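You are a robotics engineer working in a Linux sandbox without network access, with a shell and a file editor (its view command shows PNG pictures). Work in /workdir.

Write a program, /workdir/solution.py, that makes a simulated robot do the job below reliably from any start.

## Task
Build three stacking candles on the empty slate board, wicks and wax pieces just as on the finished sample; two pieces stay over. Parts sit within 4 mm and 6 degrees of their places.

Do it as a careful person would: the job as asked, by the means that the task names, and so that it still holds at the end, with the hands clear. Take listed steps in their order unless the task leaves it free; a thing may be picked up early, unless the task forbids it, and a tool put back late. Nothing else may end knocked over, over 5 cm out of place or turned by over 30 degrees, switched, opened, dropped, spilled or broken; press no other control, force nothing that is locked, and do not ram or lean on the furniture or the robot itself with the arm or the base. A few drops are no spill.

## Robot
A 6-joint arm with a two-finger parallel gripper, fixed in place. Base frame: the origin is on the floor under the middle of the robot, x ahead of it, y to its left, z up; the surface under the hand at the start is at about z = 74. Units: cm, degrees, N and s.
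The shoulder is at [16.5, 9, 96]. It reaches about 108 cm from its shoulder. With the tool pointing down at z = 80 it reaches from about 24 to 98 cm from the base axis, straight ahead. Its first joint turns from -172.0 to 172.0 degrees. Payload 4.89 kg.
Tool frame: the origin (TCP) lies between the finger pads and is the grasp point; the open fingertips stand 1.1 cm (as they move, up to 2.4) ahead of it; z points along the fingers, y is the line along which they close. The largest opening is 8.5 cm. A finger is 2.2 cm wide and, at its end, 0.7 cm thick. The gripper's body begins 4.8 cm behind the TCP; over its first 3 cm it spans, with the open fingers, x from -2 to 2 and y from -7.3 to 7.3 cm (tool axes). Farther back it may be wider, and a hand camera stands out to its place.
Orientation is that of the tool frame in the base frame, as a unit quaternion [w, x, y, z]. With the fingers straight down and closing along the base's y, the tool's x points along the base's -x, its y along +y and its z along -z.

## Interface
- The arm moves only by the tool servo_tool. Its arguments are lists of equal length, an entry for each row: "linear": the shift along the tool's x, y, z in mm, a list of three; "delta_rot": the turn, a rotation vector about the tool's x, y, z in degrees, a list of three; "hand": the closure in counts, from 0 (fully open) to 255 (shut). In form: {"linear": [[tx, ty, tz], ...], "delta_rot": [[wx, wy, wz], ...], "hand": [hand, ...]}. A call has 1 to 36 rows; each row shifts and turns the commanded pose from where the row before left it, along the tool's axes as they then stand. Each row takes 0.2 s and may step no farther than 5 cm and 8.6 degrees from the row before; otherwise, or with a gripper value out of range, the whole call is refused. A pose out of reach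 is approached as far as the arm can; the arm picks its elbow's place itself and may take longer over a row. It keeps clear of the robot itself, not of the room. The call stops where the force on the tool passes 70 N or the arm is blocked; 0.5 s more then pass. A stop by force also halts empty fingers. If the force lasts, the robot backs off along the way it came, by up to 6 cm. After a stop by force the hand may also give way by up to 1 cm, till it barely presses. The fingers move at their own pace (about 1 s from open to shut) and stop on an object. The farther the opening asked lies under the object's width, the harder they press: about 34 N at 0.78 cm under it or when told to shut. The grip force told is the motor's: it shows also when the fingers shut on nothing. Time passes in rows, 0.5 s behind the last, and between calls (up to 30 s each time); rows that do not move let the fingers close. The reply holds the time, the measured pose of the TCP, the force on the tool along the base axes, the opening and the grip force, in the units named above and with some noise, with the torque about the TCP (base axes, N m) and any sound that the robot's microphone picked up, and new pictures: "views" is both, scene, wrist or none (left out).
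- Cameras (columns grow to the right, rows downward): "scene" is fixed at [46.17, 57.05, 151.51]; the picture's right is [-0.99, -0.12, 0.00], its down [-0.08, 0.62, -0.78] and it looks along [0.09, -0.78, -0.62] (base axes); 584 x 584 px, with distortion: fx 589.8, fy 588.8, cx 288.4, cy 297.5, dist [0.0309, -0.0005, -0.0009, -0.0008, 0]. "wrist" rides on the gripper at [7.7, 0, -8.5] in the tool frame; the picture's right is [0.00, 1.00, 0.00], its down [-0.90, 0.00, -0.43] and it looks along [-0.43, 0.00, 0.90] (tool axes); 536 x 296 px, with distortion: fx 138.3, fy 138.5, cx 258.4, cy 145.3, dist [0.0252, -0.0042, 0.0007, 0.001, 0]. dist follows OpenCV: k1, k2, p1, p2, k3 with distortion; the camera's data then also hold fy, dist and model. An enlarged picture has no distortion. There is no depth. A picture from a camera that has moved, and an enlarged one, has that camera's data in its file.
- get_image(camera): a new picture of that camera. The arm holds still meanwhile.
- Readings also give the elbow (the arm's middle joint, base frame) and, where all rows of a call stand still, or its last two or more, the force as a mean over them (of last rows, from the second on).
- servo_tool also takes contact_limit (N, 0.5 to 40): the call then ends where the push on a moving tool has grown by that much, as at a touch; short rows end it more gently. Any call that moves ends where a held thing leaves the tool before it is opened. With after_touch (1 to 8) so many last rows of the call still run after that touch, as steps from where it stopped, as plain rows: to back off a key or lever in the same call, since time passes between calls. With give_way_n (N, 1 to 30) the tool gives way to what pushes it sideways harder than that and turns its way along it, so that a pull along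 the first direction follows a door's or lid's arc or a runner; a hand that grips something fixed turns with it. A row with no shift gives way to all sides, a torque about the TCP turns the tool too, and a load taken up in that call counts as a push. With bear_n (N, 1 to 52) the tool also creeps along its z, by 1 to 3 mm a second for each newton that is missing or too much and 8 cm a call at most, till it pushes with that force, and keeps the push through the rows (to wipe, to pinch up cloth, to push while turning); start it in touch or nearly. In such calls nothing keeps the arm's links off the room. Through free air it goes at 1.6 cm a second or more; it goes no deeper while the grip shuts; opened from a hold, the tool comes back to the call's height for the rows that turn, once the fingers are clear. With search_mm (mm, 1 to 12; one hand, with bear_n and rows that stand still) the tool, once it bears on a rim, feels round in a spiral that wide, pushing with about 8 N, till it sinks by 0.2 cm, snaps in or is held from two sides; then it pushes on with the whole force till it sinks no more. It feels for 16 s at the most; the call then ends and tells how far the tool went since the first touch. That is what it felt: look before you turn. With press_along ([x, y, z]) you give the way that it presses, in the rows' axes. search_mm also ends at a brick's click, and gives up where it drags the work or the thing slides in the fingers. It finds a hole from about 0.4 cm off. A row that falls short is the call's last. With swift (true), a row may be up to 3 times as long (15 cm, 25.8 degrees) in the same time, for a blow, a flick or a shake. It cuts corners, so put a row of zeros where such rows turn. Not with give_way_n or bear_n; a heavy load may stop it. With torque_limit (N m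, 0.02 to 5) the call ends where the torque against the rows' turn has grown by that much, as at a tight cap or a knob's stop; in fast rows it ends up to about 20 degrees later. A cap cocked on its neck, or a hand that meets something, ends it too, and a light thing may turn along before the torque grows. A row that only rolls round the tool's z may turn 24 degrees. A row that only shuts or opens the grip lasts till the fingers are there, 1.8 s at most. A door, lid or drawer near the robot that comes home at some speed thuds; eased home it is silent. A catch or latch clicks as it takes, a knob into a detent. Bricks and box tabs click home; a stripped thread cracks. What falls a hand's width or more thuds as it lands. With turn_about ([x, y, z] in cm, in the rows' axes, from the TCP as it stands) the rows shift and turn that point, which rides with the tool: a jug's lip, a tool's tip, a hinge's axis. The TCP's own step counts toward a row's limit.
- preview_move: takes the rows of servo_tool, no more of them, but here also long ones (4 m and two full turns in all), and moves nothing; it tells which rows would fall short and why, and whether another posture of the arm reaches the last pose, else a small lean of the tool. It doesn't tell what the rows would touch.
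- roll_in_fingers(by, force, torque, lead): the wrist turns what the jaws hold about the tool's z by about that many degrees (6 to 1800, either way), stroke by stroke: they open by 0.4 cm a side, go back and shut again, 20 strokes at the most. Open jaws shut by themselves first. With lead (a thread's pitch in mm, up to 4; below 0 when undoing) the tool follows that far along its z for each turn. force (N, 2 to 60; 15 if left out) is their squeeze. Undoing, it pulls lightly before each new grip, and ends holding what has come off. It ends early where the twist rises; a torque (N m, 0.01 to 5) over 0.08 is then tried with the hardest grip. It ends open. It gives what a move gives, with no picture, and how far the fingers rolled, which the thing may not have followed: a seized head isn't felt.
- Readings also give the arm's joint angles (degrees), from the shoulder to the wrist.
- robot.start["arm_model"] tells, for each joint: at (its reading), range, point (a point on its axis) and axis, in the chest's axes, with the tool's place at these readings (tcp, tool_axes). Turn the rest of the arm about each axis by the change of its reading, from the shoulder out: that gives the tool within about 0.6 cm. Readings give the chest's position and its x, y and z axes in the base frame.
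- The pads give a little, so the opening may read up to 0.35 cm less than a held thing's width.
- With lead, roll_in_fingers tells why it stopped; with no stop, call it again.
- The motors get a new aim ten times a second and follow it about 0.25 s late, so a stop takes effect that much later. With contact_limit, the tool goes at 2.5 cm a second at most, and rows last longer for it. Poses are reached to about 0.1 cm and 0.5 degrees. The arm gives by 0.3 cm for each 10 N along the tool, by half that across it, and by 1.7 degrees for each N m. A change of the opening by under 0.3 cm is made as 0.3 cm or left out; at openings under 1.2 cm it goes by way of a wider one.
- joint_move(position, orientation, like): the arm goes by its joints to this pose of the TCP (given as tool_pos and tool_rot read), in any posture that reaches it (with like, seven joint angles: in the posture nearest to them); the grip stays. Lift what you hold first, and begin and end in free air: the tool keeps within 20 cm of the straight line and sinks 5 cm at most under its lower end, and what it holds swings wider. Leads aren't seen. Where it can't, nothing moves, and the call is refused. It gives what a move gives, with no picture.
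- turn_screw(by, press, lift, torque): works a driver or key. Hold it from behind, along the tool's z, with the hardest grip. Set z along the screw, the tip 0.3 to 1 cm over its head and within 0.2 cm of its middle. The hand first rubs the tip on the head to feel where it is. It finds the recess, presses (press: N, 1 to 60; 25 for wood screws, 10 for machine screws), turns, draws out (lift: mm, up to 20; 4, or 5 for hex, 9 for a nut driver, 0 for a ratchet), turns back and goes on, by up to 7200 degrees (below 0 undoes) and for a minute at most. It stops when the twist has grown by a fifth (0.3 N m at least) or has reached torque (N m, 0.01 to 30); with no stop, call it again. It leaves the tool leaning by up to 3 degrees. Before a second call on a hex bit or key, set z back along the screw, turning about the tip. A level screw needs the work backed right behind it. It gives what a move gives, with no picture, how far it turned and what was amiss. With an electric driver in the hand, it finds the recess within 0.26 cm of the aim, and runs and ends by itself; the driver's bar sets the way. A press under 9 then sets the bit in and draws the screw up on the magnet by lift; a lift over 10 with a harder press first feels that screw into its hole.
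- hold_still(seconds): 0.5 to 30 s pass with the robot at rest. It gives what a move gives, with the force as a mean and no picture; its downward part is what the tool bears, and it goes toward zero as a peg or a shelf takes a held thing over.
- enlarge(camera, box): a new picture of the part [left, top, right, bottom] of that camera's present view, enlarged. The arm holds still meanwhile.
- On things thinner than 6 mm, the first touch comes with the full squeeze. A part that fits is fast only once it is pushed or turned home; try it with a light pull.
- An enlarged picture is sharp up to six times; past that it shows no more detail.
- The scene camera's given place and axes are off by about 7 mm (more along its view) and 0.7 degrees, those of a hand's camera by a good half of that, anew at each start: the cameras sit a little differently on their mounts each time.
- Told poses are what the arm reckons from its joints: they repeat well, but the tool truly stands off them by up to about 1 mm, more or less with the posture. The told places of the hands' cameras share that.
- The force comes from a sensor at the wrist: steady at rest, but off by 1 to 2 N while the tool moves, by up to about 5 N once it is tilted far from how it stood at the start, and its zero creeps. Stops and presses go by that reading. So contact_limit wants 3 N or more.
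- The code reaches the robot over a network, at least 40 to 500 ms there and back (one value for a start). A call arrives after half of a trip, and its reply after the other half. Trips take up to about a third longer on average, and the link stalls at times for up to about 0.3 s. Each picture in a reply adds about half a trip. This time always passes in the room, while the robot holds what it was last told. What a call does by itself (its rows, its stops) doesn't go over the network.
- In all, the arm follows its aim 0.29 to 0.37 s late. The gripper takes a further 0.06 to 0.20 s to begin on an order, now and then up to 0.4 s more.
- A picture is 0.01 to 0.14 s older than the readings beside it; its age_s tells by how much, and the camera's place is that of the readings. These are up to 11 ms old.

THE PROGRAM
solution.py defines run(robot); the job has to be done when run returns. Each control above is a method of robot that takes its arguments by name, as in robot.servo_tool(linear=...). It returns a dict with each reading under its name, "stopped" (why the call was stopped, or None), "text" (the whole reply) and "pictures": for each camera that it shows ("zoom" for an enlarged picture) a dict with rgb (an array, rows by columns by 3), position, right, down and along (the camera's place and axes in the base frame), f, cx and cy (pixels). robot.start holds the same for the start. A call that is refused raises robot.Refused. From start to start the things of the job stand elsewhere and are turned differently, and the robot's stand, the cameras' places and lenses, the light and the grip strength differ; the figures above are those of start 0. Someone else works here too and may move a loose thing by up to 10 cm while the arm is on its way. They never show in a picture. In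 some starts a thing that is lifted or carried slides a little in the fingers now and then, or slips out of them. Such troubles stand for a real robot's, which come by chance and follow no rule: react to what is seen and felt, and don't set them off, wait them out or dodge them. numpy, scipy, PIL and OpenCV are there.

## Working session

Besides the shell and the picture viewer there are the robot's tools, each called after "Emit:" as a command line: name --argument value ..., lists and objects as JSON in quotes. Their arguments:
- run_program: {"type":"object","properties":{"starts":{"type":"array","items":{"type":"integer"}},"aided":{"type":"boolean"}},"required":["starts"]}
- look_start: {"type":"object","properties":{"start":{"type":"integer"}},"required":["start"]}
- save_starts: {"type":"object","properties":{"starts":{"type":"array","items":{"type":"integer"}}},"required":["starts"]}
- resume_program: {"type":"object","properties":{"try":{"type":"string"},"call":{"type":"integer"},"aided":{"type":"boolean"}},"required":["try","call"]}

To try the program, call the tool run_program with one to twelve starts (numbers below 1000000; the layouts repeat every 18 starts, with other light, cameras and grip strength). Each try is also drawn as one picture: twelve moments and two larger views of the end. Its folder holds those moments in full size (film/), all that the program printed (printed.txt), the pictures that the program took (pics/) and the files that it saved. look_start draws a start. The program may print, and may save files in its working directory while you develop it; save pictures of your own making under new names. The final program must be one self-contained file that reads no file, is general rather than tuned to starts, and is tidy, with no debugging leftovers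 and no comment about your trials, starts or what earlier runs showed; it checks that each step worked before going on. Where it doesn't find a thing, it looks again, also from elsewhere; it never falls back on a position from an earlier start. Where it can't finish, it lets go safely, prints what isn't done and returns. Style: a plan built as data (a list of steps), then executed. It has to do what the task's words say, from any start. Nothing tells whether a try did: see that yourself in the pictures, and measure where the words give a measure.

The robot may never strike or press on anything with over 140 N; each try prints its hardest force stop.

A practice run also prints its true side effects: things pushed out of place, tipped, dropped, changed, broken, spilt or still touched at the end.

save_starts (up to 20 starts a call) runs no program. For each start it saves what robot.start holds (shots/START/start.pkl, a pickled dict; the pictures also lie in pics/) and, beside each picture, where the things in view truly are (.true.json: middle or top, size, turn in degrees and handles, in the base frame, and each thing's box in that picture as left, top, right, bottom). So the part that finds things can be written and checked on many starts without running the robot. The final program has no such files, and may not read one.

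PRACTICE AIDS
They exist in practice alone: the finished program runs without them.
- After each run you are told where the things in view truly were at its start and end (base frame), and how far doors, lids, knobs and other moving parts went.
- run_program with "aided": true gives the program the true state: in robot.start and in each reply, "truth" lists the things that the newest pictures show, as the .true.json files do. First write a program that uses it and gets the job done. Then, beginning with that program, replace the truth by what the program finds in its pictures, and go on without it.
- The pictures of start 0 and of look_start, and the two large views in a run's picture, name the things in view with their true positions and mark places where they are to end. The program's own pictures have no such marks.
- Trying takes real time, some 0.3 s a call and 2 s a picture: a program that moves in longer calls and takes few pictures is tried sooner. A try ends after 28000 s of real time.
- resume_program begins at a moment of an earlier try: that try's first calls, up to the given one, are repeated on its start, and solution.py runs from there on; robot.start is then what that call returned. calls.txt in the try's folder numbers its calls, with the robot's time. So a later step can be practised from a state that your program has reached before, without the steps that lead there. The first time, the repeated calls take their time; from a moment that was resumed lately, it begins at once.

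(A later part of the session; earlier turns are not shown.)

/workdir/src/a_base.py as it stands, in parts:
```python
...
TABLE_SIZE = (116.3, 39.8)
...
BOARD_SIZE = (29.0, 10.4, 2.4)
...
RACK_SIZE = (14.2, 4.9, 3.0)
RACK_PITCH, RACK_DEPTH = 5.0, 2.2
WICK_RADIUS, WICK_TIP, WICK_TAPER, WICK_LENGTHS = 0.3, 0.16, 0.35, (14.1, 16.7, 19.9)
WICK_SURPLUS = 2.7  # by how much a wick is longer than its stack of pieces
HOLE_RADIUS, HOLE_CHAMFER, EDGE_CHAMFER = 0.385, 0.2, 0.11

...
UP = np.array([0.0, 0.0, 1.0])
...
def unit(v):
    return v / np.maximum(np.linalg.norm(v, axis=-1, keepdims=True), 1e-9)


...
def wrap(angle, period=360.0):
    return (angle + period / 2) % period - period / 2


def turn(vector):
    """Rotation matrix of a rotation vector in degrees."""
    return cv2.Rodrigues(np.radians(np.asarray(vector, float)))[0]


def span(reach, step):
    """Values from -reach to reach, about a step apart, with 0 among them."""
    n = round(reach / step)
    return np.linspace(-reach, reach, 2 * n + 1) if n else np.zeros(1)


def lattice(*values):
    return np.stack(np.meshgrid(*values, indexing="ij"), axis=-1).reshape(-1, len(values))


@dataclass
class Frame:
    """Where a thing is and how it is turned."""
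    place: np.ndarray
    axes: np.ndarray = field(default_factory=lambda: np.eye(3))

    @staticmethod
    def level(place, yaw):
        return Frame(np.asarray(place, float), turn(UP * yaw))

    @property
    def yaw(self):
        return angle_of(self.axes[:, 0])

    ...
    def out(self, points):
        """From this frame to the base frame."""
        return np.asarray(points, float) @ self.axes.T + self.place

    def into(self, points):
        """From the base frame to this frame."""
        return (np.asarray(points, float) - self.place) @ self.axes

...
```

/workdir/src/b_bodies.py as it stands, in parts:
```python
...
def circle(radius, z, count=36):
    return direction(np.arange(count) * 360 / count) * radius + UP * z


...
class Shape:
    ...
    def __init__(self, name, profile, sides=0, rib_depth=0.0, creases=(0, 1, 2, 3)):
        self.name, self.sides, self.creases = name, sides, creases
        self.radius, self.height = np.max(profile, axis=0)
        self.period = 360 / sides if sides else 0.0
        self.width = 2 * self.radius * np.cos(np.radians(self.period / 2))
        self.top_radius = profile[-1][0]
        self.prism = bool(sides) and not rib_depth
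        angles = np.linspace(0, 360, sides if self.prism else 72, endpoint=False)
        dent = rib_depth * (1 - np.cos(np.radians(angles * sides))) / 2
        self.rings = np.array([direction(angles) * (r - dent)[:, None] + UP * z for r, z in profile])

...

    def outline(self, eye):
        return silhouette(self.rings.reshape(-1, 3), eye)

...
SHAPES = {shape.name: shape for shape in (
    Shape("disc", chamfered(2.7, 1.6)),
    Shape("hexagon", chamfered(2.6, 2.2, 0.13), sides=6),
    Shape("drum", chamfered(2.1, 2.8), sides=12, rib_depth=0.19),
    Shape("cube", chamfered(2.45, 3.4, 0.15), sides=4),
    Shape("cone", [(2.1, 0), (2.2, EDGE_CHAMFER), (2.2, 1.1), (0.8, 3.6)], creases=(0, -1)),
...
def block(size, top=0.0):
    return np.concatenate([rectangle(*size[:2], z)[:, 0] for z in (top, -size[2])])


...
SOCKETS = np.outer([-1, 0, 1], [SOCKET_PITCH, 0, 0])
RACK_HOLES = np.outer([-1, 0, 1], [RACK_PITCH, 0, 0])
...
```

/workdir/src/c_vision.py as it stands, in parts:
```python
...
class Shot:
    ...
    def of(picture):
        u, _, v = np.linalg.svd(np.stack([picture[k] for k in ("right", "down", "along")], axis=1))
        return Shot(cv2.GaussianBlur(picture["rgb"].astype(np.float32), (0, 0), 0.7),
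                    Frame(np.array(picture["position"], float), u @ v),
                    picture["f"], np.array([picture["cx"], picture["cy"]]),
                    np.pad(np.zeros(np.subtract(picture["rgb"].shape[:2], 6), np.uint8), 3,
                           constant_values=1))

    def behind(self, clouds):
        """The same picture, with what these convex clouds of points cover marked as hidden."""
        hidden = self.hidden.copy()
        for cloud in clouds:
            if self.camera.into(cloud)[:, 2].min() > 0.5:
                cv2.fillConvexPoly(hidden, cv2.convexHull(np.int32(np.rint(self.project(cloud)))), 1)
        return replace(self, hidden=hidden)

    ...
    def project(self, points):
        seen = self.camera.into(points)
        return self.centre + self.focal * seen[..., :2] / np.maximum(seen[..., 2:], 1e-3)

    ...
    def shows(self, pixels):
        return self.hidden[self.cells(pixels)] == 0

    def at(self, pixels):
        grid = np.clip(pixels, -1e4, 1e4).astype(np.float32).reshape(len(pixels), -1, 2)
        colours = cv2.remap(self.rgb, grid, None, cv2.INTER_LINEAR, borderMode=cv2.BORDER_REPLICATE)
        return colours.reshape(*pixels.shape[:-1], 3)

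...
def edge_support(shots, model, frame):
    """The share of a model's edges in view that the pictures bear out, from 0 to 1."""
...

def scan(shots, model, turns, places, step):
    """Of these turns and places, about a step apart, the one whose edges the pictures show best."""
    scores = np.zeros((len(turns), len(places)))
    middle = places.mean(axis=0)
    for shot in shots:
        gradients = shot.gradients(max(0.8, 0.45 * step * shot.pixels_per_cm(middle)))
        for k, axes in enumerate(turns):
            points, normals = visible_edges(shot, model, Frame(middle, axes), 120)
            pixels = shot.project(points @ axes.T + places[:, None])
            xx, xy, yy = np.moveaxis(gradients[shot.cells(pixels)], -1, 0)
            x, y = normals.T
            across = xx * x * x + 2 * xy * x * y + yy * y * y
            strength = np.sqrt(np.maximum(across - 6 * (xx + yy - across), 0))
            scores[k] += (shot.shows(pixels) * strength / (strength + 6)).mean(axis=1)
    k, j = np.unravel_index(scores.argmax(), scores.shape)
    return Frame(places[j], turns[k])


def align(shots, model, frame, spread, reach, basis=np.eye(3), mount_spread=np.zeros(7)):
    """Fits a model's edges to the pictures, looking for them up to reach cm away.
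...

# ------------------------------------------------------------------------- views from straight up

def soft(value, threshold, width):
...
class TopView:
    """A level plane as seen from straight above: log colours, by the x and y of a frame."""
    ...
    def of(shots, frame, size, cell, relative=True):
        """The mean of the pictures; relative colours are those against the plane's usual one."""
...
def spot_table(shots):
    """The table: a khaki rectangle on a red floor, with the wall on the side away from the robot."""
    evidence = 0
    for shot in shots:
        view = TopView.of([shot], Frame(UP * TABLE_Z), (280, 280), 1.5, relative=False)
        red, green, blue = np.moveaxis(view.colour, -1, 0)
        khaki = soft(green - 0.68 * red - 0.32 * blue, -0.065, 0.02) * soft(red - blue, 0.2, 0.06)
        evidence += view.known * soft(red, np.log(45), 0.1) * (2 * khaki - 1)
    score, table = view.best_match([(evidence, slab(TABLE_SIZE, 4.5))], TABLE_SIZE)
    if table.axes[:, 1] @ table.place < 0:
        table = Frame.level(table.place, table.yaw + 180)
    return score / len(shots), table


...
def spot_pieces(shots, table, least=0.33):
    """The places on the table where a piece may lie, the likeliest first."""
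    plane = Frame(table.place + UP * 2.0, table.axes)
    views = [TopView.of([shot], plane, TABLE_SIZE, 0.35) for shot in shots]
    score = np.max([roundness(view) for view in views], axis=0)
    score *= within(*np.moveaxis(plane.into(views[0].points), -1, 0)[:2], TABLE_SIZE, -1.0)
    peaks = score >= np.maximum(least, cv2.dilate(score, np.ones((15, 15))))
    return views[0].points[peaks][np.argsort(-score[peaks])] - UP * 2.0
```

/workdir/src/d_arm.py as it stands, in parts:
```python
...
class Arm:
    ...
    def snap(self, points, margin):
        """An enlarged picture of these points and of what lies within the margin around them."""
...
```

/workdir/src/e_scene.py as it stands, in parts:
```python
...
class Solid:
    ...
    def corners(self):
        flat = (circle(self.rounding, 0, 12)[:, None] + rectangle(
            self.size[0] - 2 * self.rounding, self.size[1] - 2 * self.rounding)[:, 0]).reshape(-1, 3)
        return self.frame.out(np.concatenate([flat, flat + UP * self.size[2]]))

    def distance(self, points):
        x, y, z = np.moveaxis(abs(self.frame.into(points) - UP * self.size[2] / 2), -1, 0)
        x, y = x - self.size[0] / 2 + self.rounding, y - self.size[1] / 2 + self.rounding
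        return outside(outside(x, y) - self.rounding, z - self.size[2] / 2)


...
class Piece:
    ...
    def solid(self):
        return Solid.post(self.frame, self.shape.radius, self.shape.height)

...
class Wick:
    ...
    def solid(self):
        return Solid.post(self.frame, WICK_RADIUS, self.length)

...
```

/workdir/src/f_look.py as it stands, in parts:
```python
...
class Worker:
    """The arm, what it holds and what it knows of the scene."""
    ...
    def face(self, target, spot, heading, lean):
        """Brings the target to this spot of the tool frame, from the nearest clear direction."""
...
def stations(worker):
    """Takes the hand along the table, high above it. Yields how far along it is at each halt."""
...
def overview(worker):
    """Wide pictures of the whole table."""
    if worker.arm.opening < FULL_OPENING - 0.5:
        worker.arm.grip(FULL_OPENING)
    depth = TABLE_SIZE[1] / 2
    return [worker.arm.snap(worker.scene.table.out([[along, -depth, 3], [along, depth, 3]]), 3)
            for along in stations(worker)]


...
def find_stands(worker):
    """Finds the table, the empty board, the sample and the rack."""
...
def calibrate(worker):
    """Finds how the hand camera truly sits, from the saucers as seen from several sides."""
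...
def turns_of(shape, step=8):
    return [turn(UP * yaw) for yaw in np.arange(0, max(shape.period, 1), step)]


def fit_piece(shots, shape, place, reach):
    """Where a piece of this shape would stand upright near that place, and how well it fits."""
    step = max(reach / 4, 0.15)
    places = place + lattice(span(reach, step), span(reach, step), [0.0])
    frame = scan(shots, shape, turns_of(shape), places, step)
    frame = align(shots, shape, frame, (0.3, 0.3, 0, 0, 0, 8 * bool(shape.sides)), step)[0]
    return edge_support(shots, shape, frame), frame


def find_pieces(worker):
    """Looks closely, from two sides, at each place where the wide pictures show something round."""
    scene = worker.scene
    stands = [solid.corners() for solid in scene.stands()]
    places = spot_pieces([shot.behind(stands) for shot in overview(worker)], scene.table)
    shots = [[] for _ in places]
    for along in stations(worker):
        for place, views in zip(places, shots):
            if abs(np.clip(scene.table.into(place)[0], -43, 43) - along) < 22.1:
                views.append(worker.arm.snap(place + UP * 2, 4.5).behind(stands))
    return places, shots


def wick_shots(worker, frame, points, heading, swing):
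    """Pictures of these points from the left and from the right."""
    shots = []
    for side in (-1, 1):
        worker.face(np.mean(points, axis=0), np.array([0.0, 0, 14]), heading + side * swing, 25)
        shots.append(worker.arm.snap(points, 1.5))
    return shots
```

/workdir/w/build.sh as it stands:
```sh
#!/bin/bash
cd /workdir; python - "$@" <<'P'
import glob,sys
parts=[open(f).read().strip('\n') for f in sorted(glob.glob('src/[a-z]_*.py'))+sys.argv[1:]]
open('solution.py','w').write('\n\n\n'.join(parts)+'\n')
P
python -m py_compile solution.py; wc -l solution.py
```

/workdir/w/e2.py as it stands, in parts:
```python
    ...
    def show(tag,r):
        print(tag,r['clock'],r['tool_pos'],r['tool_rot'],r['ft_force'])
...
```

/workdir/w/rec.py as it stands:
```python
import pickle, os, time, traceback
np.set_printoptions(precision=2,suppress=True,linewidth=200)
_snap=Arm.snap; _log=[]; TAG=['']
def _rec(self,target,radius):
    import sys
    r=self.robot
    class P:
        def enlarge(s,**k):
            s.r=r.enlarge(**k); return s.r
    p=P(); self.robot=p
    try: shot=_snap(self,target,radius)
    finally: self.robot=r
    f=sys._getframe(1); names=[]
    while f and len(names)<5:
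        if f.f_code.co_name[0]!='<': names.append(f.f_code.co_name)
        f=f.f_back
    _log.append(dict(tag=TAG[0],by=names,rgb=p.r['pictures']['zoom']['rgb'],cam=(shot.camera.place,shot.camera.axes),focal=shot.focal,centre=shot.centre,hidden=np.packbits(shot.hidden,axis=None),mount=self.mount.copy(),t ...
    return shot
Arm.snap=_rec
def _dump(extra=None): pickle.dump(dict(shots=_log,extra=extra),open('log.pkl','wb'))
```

View /workdir/w/a.png

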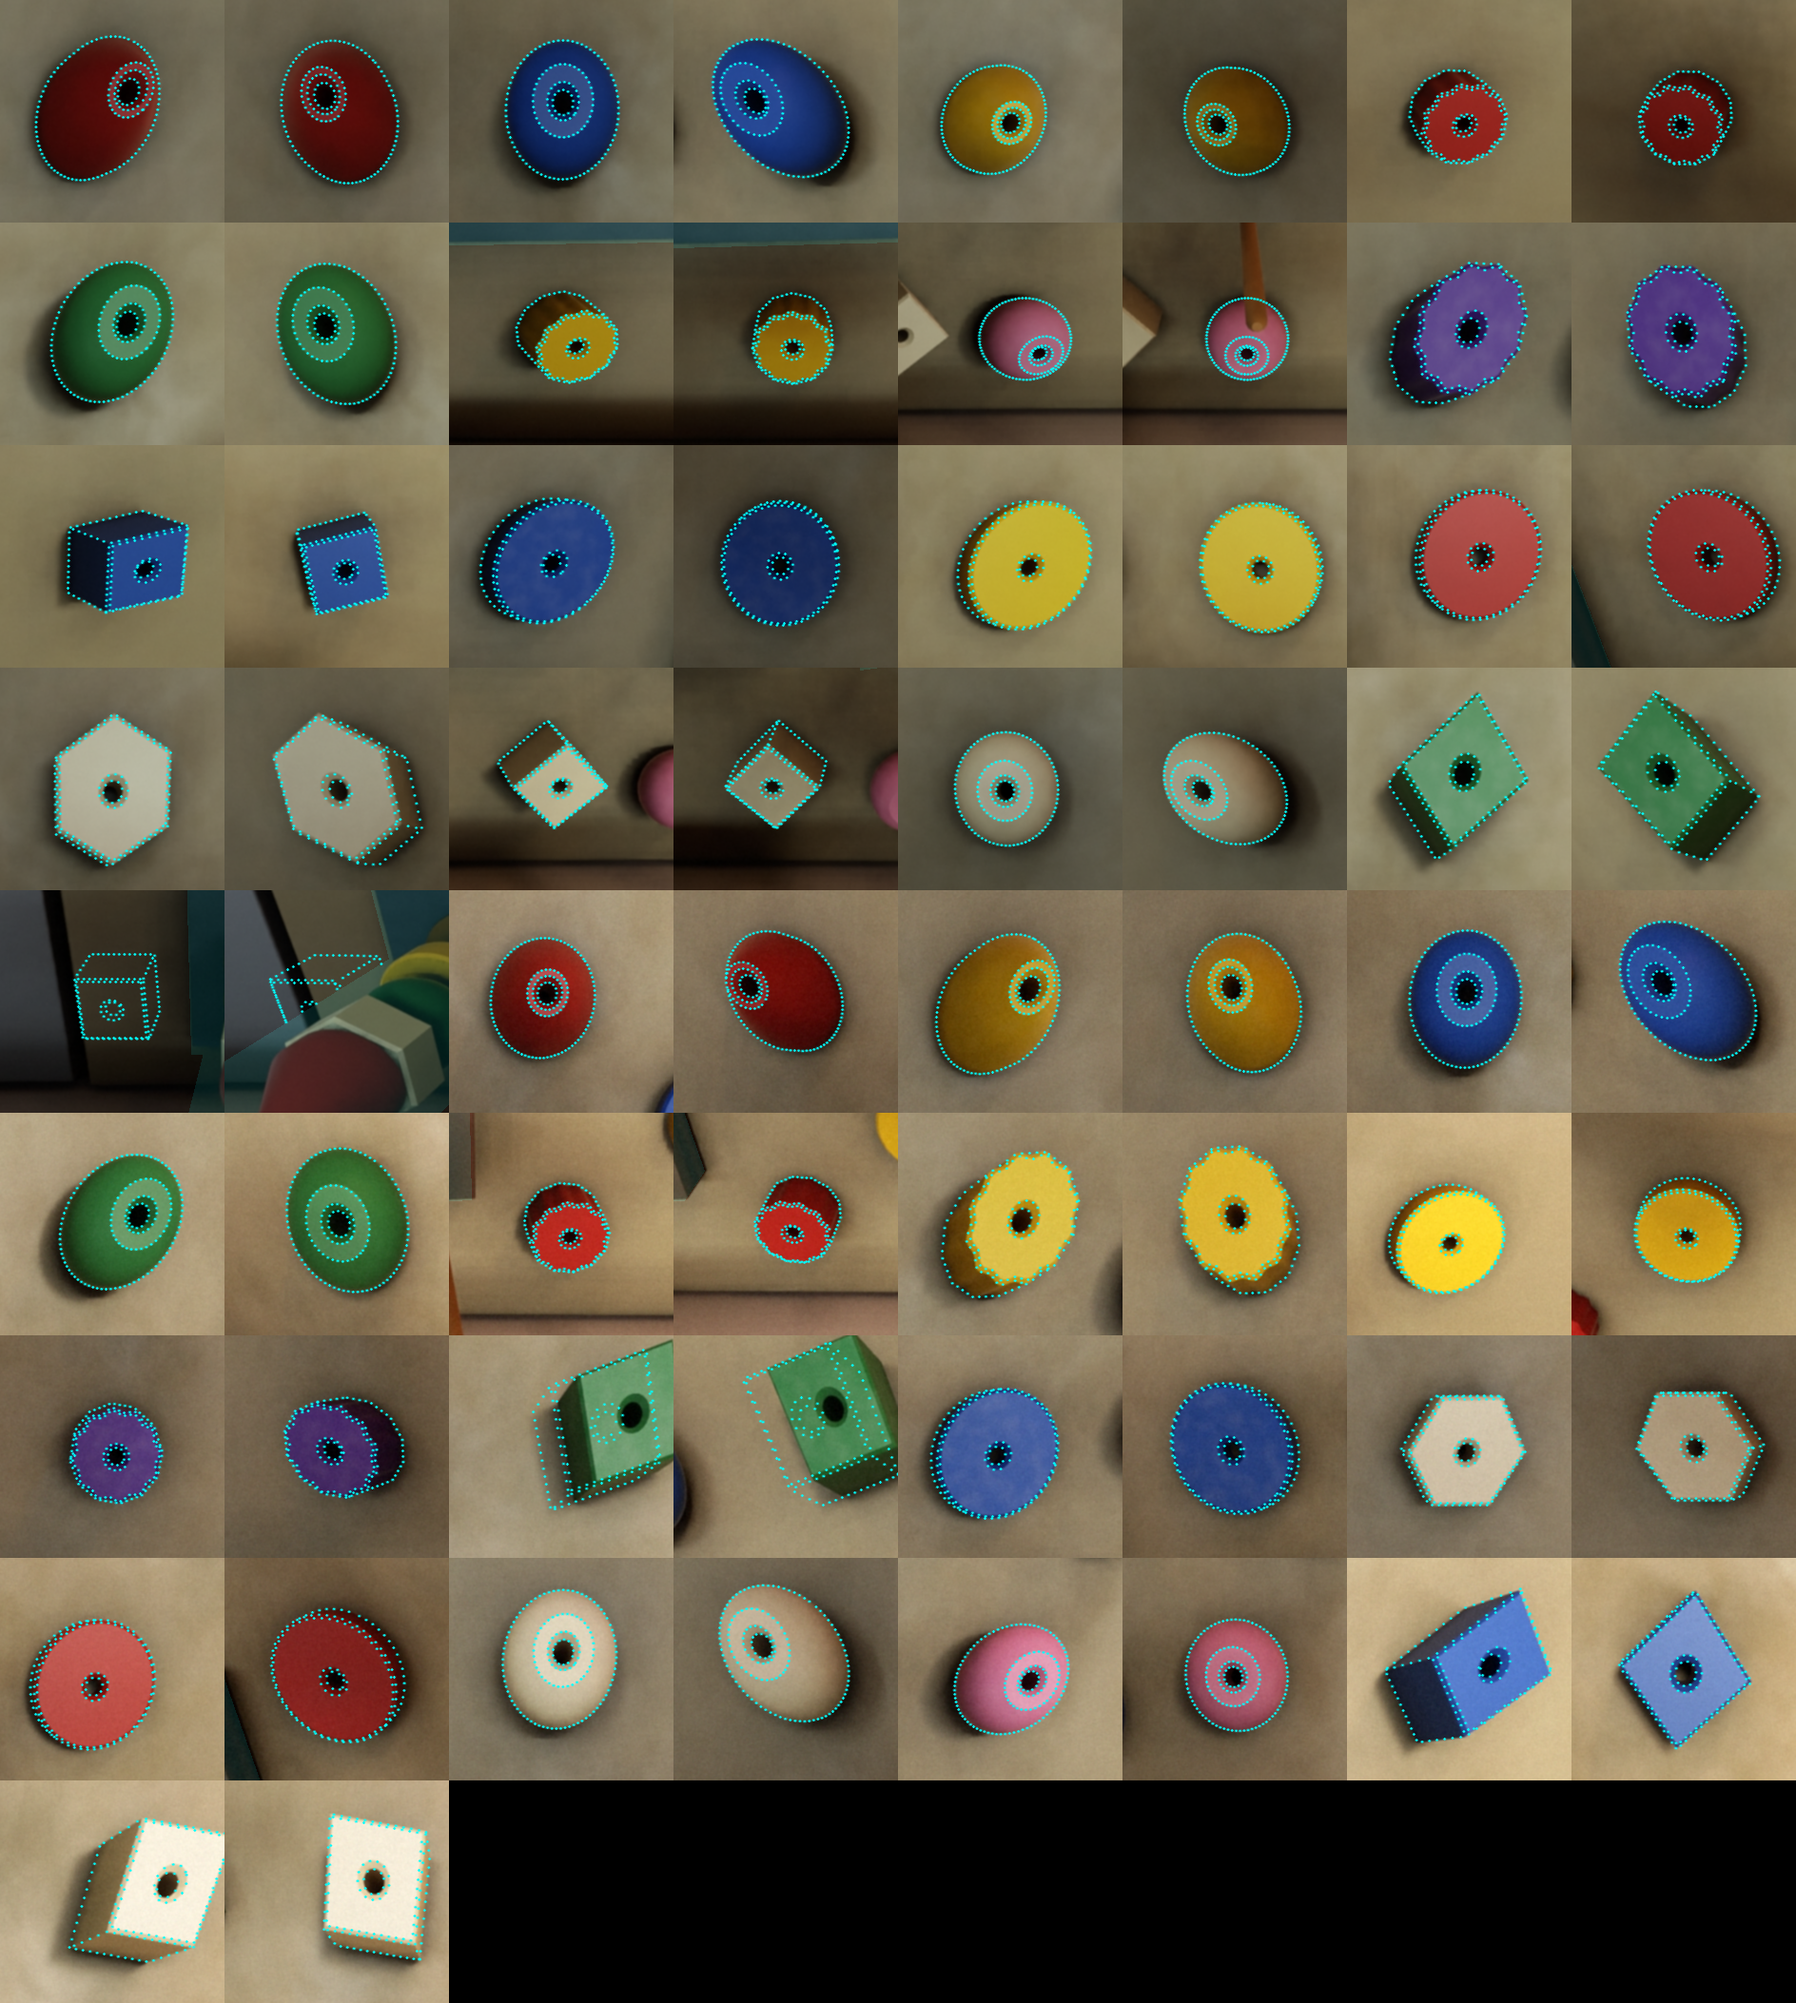

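```bash
cd /workdir; python - <<'E'
p='/workdir/src/c_vision.py'; s=open(p).read()
s=s.replace('''def scan(shots, model, turns, places, step):
    """Of these turns and places, about a step apart, the one whose edges the pictures show best."""
''','''def edge_scores(shots, model, turns, places, step):
    """How well the pictures show a model's edges at these turns and places, about a step apart."""
''')
s=s.replace('''    k, j = np.unravel_index(scores.argmax(), scores.shape)
    return Frame(places[j], turns[k])
''','''    return scores / len(shots)


def scan(shots, model, turns, places, step):
    scores = edge_scores(shots, model, turns, places, step)
    k, j = np.unravel_index(scores.argmax(), scores.shape)
    return Frame(places[j], turns[k])
''')
s=s.replace("views = [TopView.of([shot], plane, TABLE_SIZE, 0.35) for shot in shots]","views = [TopView.of([shot], plane, np.add(TABLE_SIZE, 8), 0.35) for shot in shots]")
s=s.replace("TABLE_SIZE, -1.0)\n    peaks","TABLE_SIZE)\n    peaks")
s=s.replace('''# ------------------------------------------------------------------------- views from straight up
''','''def hue_of(rgb):
    """A vector that tells a colour apart from others, however bright the light."""
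    rgb = np.asarray(rgb, float)
    return (rgb - rgb.mean()) / (np.linalg.norm(rgb - rgb.mean()) + 0.15 * rgb.mean() + 1)


def colour_of(shots, shape, frame, stacked=False):
    """The hue of a piece's side and, unless it is in a stack, of its top."""
    points, normals = shape.skin(with_top=not stacked)
    colours = []
    for shot in shots:
        pixels = shot.project(frame.out(points))
        facing = (normals * unit(frame.into(shot.camera.place) - points)).sum(axis=1)
        colours.append(shot.at(pixels)[shot.shows(pixels) & (facing > 0.8 * facing.max())])
    colours = np.concatenate(colours)
    return hue_of(np.median(colours, axis=0)) if len(colours) else np.zeros(3)


# ------------------------------------------------------------------------- views from straight up
''')
open(p,'w').write(s)

p='/workdir/src/b_bodies.py'; s=open(p).read()
s=s.replace('''    def outline(self, eye):''','''    def skin(self, with_top):
        """Points and normals around the middle of its side, and on its top."""
        around = circle(1.0, 0)
        radius = np.interp(self.height / 2, *np.transpose(self.profile)[::-1])
        side = around * radius * self.width / (2 * self.radius) + UP * self.height / 2
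        top = circle(max(0.6 * self.top_radius, 0.75), self.height)[:len(around) * with_top]
        return np.concatenate([side, top]), np.concatenate([around, np.tile(UP, (len(top), 1))])

    def outline(self, eye):''')
s=s.replace("self.name, self.sides, self.creases = name, sides, creases","self.name, self.profile, self.sides, self.creases = name, profile, sides, creases")
s=s.replace('''@dataclass
class Stick:''','''@dataclass
class Stacked:
    """A piece between others: only the edges of its near side show."""
    shape: Shape

    def edges(self, eye):
        edges = self.shape.edges(eye)
        middles = edges.mean(axis=1)[:, :2]
        return edges[(middles @ unit(eye[:2]) > -0.7) & (np.linalg.norm(middles, axis=1) > 0.7)]


@dataclass
class Stick:''')
open(p,'w').write(s)

p='/workdir/src/f_look.py'; s=open(p).read()
s=s.replace("[along, depth, 3]]), 3)","[along, depth, 3]]), 4.5)")
a=s.index("def fit_piece")
s=s[:a]+'''def fit_piece(shots, shape, place, reach):
    """How well a piece of this shape fits near that place, standing upright, and where."""
    for step in np.geomspace(max(reach / 5, 0.15), 0.15, 1 + (reach > 1)):
        places = place + lattice(span(reach, step), span(reach, step), [0.0])
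        frame = scan(shots, shape, turns_of(shape), places, step)
        place, reach = frame.place, step
    frame = align(shots, shape, frame, (0.3, 0.3, 0, 0, 0, 8 * bool(shape.sides)), 0.2)[0]
    return edge_support(shots, shape, frame), frame


def identify(shots, place):
    """The piece that these pictures show near that place, if any."""
    fits = {shape: fit_piece(shots, shape, place, 2.0) for shape in SHAPES.values()}
    shape = max(fits, key=lambda shape: fits[shape][0])
    support, frame = fits[shape]
    return Piece(shape, colour_of(shots, shape, frame), frame) if support > 0.47 else None


def find_pieces(worker):
    """Looks closely, from two sides, at each place where the wide pictures show something round."""
    scene = worker.scene
    stands = [solid.corners() for solid in scene.stands()]
    places = spot_pieces([shot.behind(stands) for shot in overview(worker)], scene.table)
    shots = [[] for _ in places]
    for along in stations(worker):
        for place, views in zip(places, shots):
            if abs(np.clip(scene.table.into(place)[0], -43, 43) - along) < 22.1:
                views.append(worker.arm.snap(place + UP * 2, 4.5).behind(stands))
    for place, views in zip(places, shots):
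        piece = identify(views, place)
        if piece and all(thing.solid.distance(piece.frame.place) > 1 for thing in scene.things):
            scene.things.append(piece)
    return places


def fit_wick(shots, model, foot):
    """The frame of a wick that stands in a hole with its foot about there."""
    turns = [turn([x, y, 0]) for x, y in lattice(span(3, 0.6), span(3, 0.6)) if np.hypot(x, y) < 3.3]
    frame = scan(shots, model, turns, foot + lattice(span(0.2, 0.1), span(0.2, 0.1), [0.0]), 0.12)
    return align(shots, model, frame, (0.1, 0.1, 0, 1, 1, 0), 0.15)[0]


def find_wicks(worker):
    """Finds how the wicks stand in the rack and which length is where."""
    scene, views = worker.scene, []
    feet = scene.rack.out(RACK_HOLES - UP * RACK_DEPTH)
    for swing in (-40, 40):
        worker.face(scene.rack.place + UP * 8, np.array([0.0, 0, 16]), worker.to_wall + swing, 25)
        views.append([worker.arm.snap(scene.rack.out(block(RACK_SIZE)), 1.5),
                      *[worker.arm.snap([foot + UP * 2, foot + UP * 20], 1.0) for foot in feet]])
    return views


def read_stack(shots, socket):
    """For each height that a stack may have, its merit and its shapes, from the bottom up."""
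    heights = np.arange(0, max(WICK_LENGTHS) - WICK_SURPLUS + 0.1, HEIGHT_STEP)
    scores = {shape: edge_scores(shots, Stacked(shape), turns_of(shape, 5),
                                 socket + np.outer(heights, UP), 0.3).max(axis=0)
              for shape in SHAPES.values()}
    stacks = {0: (0.0, [])}
    for level in range(len(heights)):
        for shape in SHAPES.values() if level in stacks else ():
            merit = stacks[level][0] + shape.height * (scores[shape][level] - 0.2)
            top = level + round(shape.height / HEIGHT_STEP)
            if top not in stacks or merit > stacks[top][0]:
                stacks[top] = (merit, [*stacks[level][1], shape])
    return {length: stacks[round((length - WICK_SURPLUS) / HEIGHT_STEP)] for length in WICK_LENGTHS}
'''
open(p,'w').write(s)
p='/workdir/src/a_base.py'; s=open(p).read()
s=s.replace("HOLE_RADIUS, HOLE_CHAMFER","HEIGHT_STEP = 0.2  # the heights of all pieces are multiples of this\nHOLE_RADIUS, HOLE_CHAMFER")
open(p,'w').write(s)
E
cat > w/d1.py <<'E'
def run(robot):
    t=time.time(); w=Worker(robot); t0=w.scene.table; sc=w.scene; P=None
    try:
        TAG[0]='stands'; find_stands(w)
        TAG[0]='cal'; calibrate(w); print(w.arm.mount, sc.board.place, sc.board.yaw)
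        TAG[0]='rack'; find_wicks(w)
        TAG[0]='pieces'; P=find_pieces(w); print(len(P),len(sc.things)-3)
        h=w.to_wall+wrap(sc.sample.yaw+90-w.to_wall,180)
        for sw in (-14,14):
            TAG[0]='sample'
            w.face(sc.sample.place+UP*7,np.array([1.,0,16]),h+sw,38)
            w.arm.snap(sc.sample.out(block(BOARD_SIZE)),1)
            for foot in sc.sample.out(SOCKETS): w.arm.snap([foot,foot+UP*15],3.5)
        TAG[0]='ribs'
        for k,z in ((0,5.0),(1,7.2),(2,0)):
            p=sc.sample.out(SOCKETS[k])+UP*(z+1.4)
            w.face(p,np.array([0.,0,9]),h,20); w.arm.snap(p,3)
    except Failed: traceback.print_exc()
    _dump({k:(f.place,f.axes) for k,f in dict(t0=t0,table=sc.table,board=sc.board,sample=sc.sample,rack=sc.rack).items() if f}|dict(P=P,things=[(x.shape.name,x.colour,x.frame.place,x.frame.yaw) for x in sc.things[3:]])); print(time.time()-t)
E
w/build.sh w/rec.py w/d1.py
```

```text
1144 solution.py
```

Emit:
run_program --starts '[0,4,8,11,13,1835]'

```text
start 0: the program ran to its end; ended at 126 s after 101 calls; force stops 0; side effects: none; picture: runs/011_start0/film.png
truly, at the start (base frame, cm): slate candle board middle [49.7, -37.0, 75.2], turned -135.0 degrees; short wooden wick middle [62.1, -23.0, 81.9], turned -135.0 degrees; blue wax disc middle [46.6, -58.1, 74.8], turned 48.0 degrees; cream wax cube middle [46.9, -24.2, 75.7], turned -67.0 degrees; red ribbed wax drum middle [65.2, -0.3, 75.4], turned -90.0 degrees; yellow wax cone middle [13.9, -51.8, 75.8], turned -16.0 degrees; long wooden wick middle [65.8, -26.0, 84.7], turned -135.0 degrees; green wax cube middle [58.7, -8.1, 75.7], turned 177.0 degrees; cream wax ball middle [22.0, -54.6, 75.9], turned -156.0 degrees; yellow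 ribbed wax drum middle [55.7, -45.9, 75.4], turned 55.0 degrees; blue wax cube middle [79.1, -4.4, 75.7], turned -138.0 degrees; pink wax ball middle [64.0, -38.1, 75.9], turned 101.0 degrees; medium wooden wick middle [58.6, -19.5, 83.2], turned -135.0 degrees; purple ribbed wax drum middle [30.5, -42.5, 75.4], turned 4.0 degrees; yellow wax disc middle [91.0, -13.3, 74.8], turned -7.0 degrees; green wax ball middle [78.7, -20.4, 75.9], turned 77.0 degrees
truly, at the end (base frame, cm): slate candle board middle [49.7, -37.0, 75.2], turned -135.0 degrees; short wooden wick middle [62.1, -23.0, 81.9], turned -135.0 degrees; blue wax disc middle [46.6, -58.1, 74.8], turned 48.0 degrees; cream wax cube middle [46.9, -24.2, 75.7], turned -67.0 degrees; red ribbed wax drum middle [65.2, -0.3, 75.4], turned -90.0 degrees; yellow wax cone middle [13.9, -51.8, 75.8], turned -16.0 degrees; long wooden wick middle [65.8, -26.0, 84.7], turned -135.0 degrees; green wax cube middle [58.7, -8.1, 75.7], turned 177.0 degrees; cream wax ball middle [22.0, -54.6, 75.9], turned -156.0 degrees; yellow ribbed wax drum middle [55.7, -45.9, 75.4], turned 55.0 degrees; blue wax cube middle [79.1, -4.4, 75.7], turned -138.0 degrees; pink wax ball middle [64.0, -38.1, 75.9], turned 101.0 degrees; medium wooden wick middle [58.6, -19.5, 83.2], turned -135.0 degrees; purple ribbed wax drum middle [30.5, -42.5, 75.4], turned 4.0 degrees; yellow wax disc middle [91.0, -13.3, 74.8], turned -7.0 degrees; green wax ball middle [78.7, -20.4, 75.9], turned 77.0 degrees
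[ 0.19 -0.42  0.59  0.13  0.09 -0.29  0.  ] [ 49.69 -36.95  76.3 ] -134.88189533860302
17 16
214.25857281684875

start 4: the program ran to its end; ended at 117 s after 101 calls; force stops 0; side effects: none; picture: runs/011_start4/film.png
truly, at the start (base frame, cm): slate candle board middle [64.1, -35.6, 75.2], turned -133.0 degrees; short wooden wick middle [78.1, -21.9, 81.9], turned -142.0 degrees; blue wax disc middle [36.5, -50.3, 74.8], turned -54.0 degrees; cream wax cube middle [66.1, -12.7, 75.7], turned -144.0 degrees; red ribbed wax drum middle [92.5, -26.6, 75.4], turned -47.0 degrees; yellow wax cone middle [27.7, -56.7, 75.8], turned -170.0 degrees; long wooden wick middle [81.3, -25.4, 84.7], turned -142.0 degrees; green wax cube middle [73.5, -4.2, 75.7], turned -141.0 degrees; cream wax ball middle [48.9, -49.0, 75.9], turned 40.0 degrees; yellow ribbed wax drum middle [78.1, -36.7, 75.4], turned 143.0 degrees; blue wax cube middle [88.2, 8.8, 75.7], turned -141.0 degrees; pink wax ball middle [60.2, -22.0, 75.9], turned -49.0 degrees; medium wooden wick middle [75.1, -18.0, 83.2], turned -142.0 degrees; purple ribbed wax drum middle [42.7, -45.3, 75.4], turned 64.0 degrees; yellow wax disc middle [97.1, -4.6, 74.8], turned 23.0 degrees; green wax ball middle [86.1, -4.9, 75.9], turned 44.0 degrees
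truly, at the end (base frame, cm): slate candle board middle [64.1, -35.6, 75.2], turned -133.0 degrees; short wooden wick middle [78.1, -21.9, 81.9], turned -142.0 degrees; blue wax disc middle [36.5, -50.3, 74.8], turned -54.0 degrees; cream wax cube middle [66.1, -12.7, 75.7], turned -144.0 degrees; red ribbed wax drum middle [92.5, -26.6, 75.4], turned -47.0 degrees; yellow wax cone middle [27.7, -56.7, 75.8], turned -170.0 degrees; long wooden wick middle [81.3, -25.4, 84.7], turned -142.0 degrees; green wax cube middle [73.5, -4.2, 75.7], turned -141.0 degrees; cream wax ball middle [48.9, -49.0, 75.9], turned 40.0 degrees; yellow ribbed wax drum middle [78.1, -36.7, 75.4], turned 143.0 degrees; blue wax cube middle [88.2, 8.8, 75.7], turned -141.0 degrees; pink wax ball middle [60.2, -22.0, 75.9], turned -49.0 degrees; medium wooden wick middle [75.1, -18.0, 83.2], turned -142.0 degrees; purple ribbed wax drum middle [42.7, -45.3, 75.4], turned 64.0 degrees; yellow wax disc middle [97.1, -4.6, 74.8], turned 23.0 degrees; green wax ball middle [86.1, -4.9, 75.9], turned 44.0 degrees
[ 0.44 -0.5   0.94 -0.19 -0.42 -0.28  0.01] [ 64.17 -35.49  76.36] -133.43898056615964
18 15
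202.0475776195526

start 8: the program ran to its end; ended at 156 s after 97 calls; force stops 0; side effects: none; picture: runs/011_start8/film.png
truly, at the start (base frame, cm): slate candle board middle [61.8, -56.0, 75.2], turned -132.0 degrees; short wooden wick middle [71.2, -36.0, 81.9], turned -132.0 degrees; blue wax disc middle [25.2, -77.9, 74.8], turned 58.0 degrees; cream wax cube middle [62.3, -38.0, 75.7], turned 133.0 degrees; red ribbed wax drum middle [92.7, -31.3, 75.4], turned 144.0 degrees; yellow wax cone middle [28.1, -68.5, 75.8], turned -3.0 degrees; long wooden wick middle [75.0, -38.8, 84.7], turned -132.0 degrees; green wax cube middle [84.1, -37.8, 75.7], turned 44.0 degrees; cream wax ball middle [38.4, -54.6, 75.9], turned -146.0 degrees; yellow ribbed wax drum middle [55.2, -35.1, 75.4], turned 97.0 degrees; blue wax cube middle [80.8, -16.7, 75.7], turned -33.0 degrees; pink wax ball middle [78.0, -56.0, 75.9], turned -173.0 degrees; medium wooden wick middle [67.5, -32.7, 83.2], turned -132.0 degrees; purple ribbed wax drum middle [18.9, -72.2, 75.4], turned -143.0 degrees; yellow wax disc middle [82.0, -47.6, 74.8], turned 18.0 degrees; green wax ball middle [72.1, -20.2, 75.9], turned -26.0 degrees
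truly, at the end (base frame, cm): slate candle board middle [61.8, -56.0, 75.2], turned -132.0 degrees; short wooden wick middle [71.2, -36.0, 81.9], turned -132.0 degrees; blue wax disc middle [25.2, -77.9, 74.8], turned 58.0 degrees; cream wax cube middle [62.3, -38.0, 75.7], turned 133.0 degrees; red ribbed wax drum middle [92.7, -31.3, 75.4], turned 144.0 degrees; yellow wax cone middle [28.1, -68.5, 75.8], turned -3.0 degrees; long wooden wick middle [75.0, -38.8, 84.7], turned -132.0 degrees; green wax cube middle [84.1, -37.8, 75.7], turned 44.0 degrees; cream wax ball middle [38.4, -54.6, 75.9], turned -146.0 degrees; yellow ribbed wax drum middle [55.2, -35.1, 75.4], turned 97.0 degrees; blue wax cube middle [80.8, -16.7, 75.7], turned -33.0 degrees; pink wax ball middle [78.0, -56.0, 75.9], turned -173.0 degrees; medium wooden wick middle [67.5, -32.7, 83.2], turned -132.0 degrees; purple ribbed wax drum middle [18.9, -72.2, 75.4], turned -143.0 degrees; yellow wax disc middle [82.0, -47.6, 74.8], turned 18.0 degrees; green wax ball middle [72.1, -20.2, 75.9], turned -26.0 degrees
[ 0.22  0.17 -0.12 -0.18 -0.27  0.23  0.  ] [ 61.85 -56.    76.38] -132.14371232358016
16 16
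222.9246187210083

start 11: the program ran to its end; ended at 146 s after 100 calls; force stops 0; side effects: none; picture: runs/011_start11/film.png
truly, at the start (base frame, cm): slate candle board middle [61.4, -58.3, 75.2], turned 51.0 degrees; short wooden wick middle [68.0, -36.4, 81.9], turned -129.0 degrees; blue wax disc middle [46.5, -52.8, 74.8], turned 22.0 degrees; cream wax cube middle [55.5, -30.2, 75.7], turned 43.0 degrees; red ribbed wax drum middle [84.8, -7.9, 75.4], turned 79.0 degrees; yellow wax cone middle [18.6, -76.3, 75.8], turned 153.0 degrees; long wooden wick middle [71.9, -39.0, 84.7], turned -129.0 degrees; green wax cube middle [87.1, -33.8, 75.7], turned 59.0 degrees; cream wax ball middle [29.3, -72.5, 75.9], turned -68.0 degrees; yellow ribbed wax drum middle [39.2, -48.2, 75.4], turned 159.0 degrees; blue wax cube middle [69.3, -17.9, 75.7], turned 171.0 degrees; pink wax ball middle [56.7, -44.0, 75.9], turned -127.0 degrees; medium wooden wick middle [64.1, -33.2, 83.2], turned -129.0 degrees; purple ribbed wax drum middle [25.6, -65.6, 75.4], turned 92.0 degrees; yellow wax disc middle [81.1, -21.1, 74.8], turned 65.0 degrees; green wax ball middle [64.0, -22.9, 75.9], turned -132.0 degrees
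truly, at the end (base frame, cm): slate candle board middle [61.4, -58.3, 75.2], turned 51.0 degrees; short wooden wick middle [68.0, -36.4, 81.9], turned -129.0 degrees; blue wax disc middle [46.5, -52.8, 74.8], turned 22.0 degrees; red ribbed wax drum middle [84.8, -7.9, 75.4], turned 79.0 degrees; long wooden wick middle [71.9, -39.0, 84.7], turned -129.0 degrees; green wax cube middle [87.1, -33.8, 75.7], turned 59.0 degrees; cream wax ball middle [29.3, -72.5, 75.9], turned -68.0 degrees; yellow ribbed wax drum middle [39.2, -48.2, 75.4], turned 159.0 degrees; blue wax cube middle [69.3, -17.9, 75.7], turned 171.0 degrees; pink wax ball middle [56.7, -44.0, 75.9], turned -127.0 degrees; medium wooden wick middle [64.1, -33.2, 83.2], turned -129.0 degrees; yellow wax disc middle [81.1, -21.1, 74.8], turned 65.0 degrees; cream wax hexagon middle [21.1, -83.9, 75.1], turned 44.0 degrees; red wax cone middle [36.3, -64.1, 75.8], turned -44.0 degrees; sample candle set middle [37.0, -84.4, 84.4], turned -131.0 degrees
[0.2  0.21 0.21 0.72 0.12 0.17 0.  ] [ 61.34 -58.43  76.39] 50.83962028165504
17 16
242.4509630203247

start 13: the program ran to its end; ended at 155 s after 100 calls; force stops 0; side effects: none; picture: runs/011_start13/film.png
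truly, at the start (base frame, cm): slate candle board middle [61.8, -43.8, 75.2], turned -135.0 degrees; short wooden wick middle [79.1, -29.4, 81.9], turned -141.0 degrees; blue wax disc middle [28.9, -58.0, 74.8], turned 126.0 degrees; cream wax cube middle [65.1, -21.7, 75.7], turned 109.0 degrees; red ribbed wax drum middle [79.4, -46.0, 75.4], turned -78.0 degrees; yellow wax cone middle [27.5, -69.6, 75.8], turned -169.0 degrees; long wooden wick middle [82.4, -32.8, 84.7], turned -141.0 degrees; green wax cube middle [73.5, -16.4, 75.7], turned 77.0 degrees; cream wax ball middle [69.8, -54.2, 75.9], turned -131.0 degrees; yellow ribbed wax drum middle [48.6, -41.3, 75.4], turned 38.0 degrees; blue wax cube middle [100.9, -10.7, 75.7], turned -32.0 degrees; pink wax ball middle [60.3, -28.0, 75.9], turned -65.0 degrees; medium wooden wick middle [76.0, -25.5, 83.2], turned -141.0 degrees; purple ribbed wax drum middle [40.3, -59.0, 75.4], turned -105.0 degrees; yellow wax disc middle [102.5, -20.8, 74.8], turned 18.0 degrees; green wax ball middle [86.8, -11.1, 75.9], turned -85.0 degrees
truly, at the end (base frame, cm): slate candle board middle [61.8, -43.8, 75.2], turned -135.0 degrees; short wooden wick middle [79.1, -29.4, 81.9], turned -141.0 degrees; blue wax disc middle [28.9, -58.0, 74.8], turned 126.0 degrees; cream wax cube middle [65.1, -21.7, 75.7], turned 109.0 degrees; red ribbed wax drum middle [79.4, -46.0, 75.4], turned -78.0 degrees; yellow wax cone middle [27.5, -69.6, 75.8], turned -169.0 degrees; long wooden wick middle [82.4, -32.8, 84.7], turned -141.0 degrees; green wax cube middle [73.5, -16.4, 75.7], turned 77.0 degrees; cream wax ball middle [69.8, -54.2, 75.9], turned -131.0 degrees; yellow ribbed wax drum middle [48.6, -41.3, 75.4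], turned 38.0 degrees; blue wax cube middle [100.9, -10.7, 75.7], turned -32.0 degrees; pink wax ball middle [60.3, -28.0, 75.9], turned -65.0 degrees; medium wooden wick middle [76.0, -25.5, 83.2], turned -141.0 degrees; purple ribbed wax drum middle [40.3, -59.0, 75.4], turned -105.0 degrees; yellow wax disc middle [102.5, -20.8, 74.8], turned 18.0 degrees; green wax ball middle [86.8, -11.1, 75.9], turned -85.0 degrees
[-0.08 -0.19  0.06 -0.05  0.25 -0.54  0.  ] [ 61.83 -43.9   76.38] -134.9906887813216
17 16
227.19970750808716

start 1835: the program ran to its end; ended at 154 s after 97 calls; force stops 0; side effects: none; picture: runs/011_start1835/film.png
truly, at the start (base frame, cm): slate candle board middle [68.3, -39.9, 75.2], turned -136.0 degrees; short wooden wick middle [81.1, -24.0, 81.9], turned -134.0 degrees; blue wax disc middle [50.4, -51.8, 74.8], turned -137.0 degrees; cream wax cube middle [79.3, -46.2, 75.7], turned -94.0 degrees; red ribbed wax drum middle [89.1, -32.7, 75.4], turned -138.0 degrees; yellow wax cone middle [27.1, -68.9, 75.8], turned 57.0 degrees; long wooden wick middle [84.8, -27.0, 84.7], turned -134.0 degrees; green wax cube middle [92.4, -3.5, 75.7], turned 53.0 degrees; cream wax ball middle [34.5, -54.6, 75.9], turned -29.0 degrees; yellow ribbed wax drum middle [39.0, -46.0, 75.4], turned 135.0 degrees; blue wax cube middle [101.7, -6.7, 75.7], turned -90.0 degrees; pink wax ball middle [69.3, -23.0, 75.9], turned -114.0 degrees; medium wooden wick middle [77.5, -20.6, 83.2], turned -134.0 degrees; purple ribbed wax drum middle [23.8, -60.5, 75.4], turned 156.0 degrees; yellow wax disc middle [96.7, -18.1, 74.8], turned 81.0 degrees; green wax ball middle [79.8, -8.2, 75.9], turned -97.0 degrees
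truly, at the end (base frame, cm): slate candle board middle [68.3, -39.9, 75.2], turned -136.0 degrees; short wooden wick middle [81.1, -24.0, 81.9], turned -134.0 degrees; blue wax disc middle [50.4, -51.8, 74.8], turned -137.0 degrees; cream wax cube middle [79.3, -46.2, 75.7], turned -94.0 degrees; red ribbed wax drum middle [89.1, -32.7, 75.4], turned -138.0 degrees; long wooden wick middle [84.8, -27.0, 84.7], turned -134.0 degrees; green wax cube middle [92.4, -3.5, 75.7], turned 53.0 degrees; cream wax ball middle [34.5, -54.6, 75.9], turned -29.0 degrees; yellow ribbed wax drum middle [39.0, -46.0, 75.4], turned 135.0 degrees; blue wax cube middle [101.7, -6.7, 75.7], turned -90.0 degrees; pink wax ball middle [69.3, -23.0, 75.9], turned -114.0 degrees; medium wooden wick middle [77.5, -20.6, 83.2], turned -134.0 degrees; purple ribbed wax drum middle [23.8, -60.5, 75.4], turned 156.0 degrees; yellow wax disc middle [96.7, -18.1, 74.8], turned 81.0 degrees; green wax ball middle [79.8, -8.2, 75.9], turned -97.0 degrees; cream wax hexagon middle [44.9, -58.5, 75.1], turned -91.0 degrees
[ 0.42  0.57 -0.07 -0.11  0.17 -0.09  0.  ] [ 68.35 -39.95  76.43] -135.70641745541772
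16 16
244.07790303230286
```

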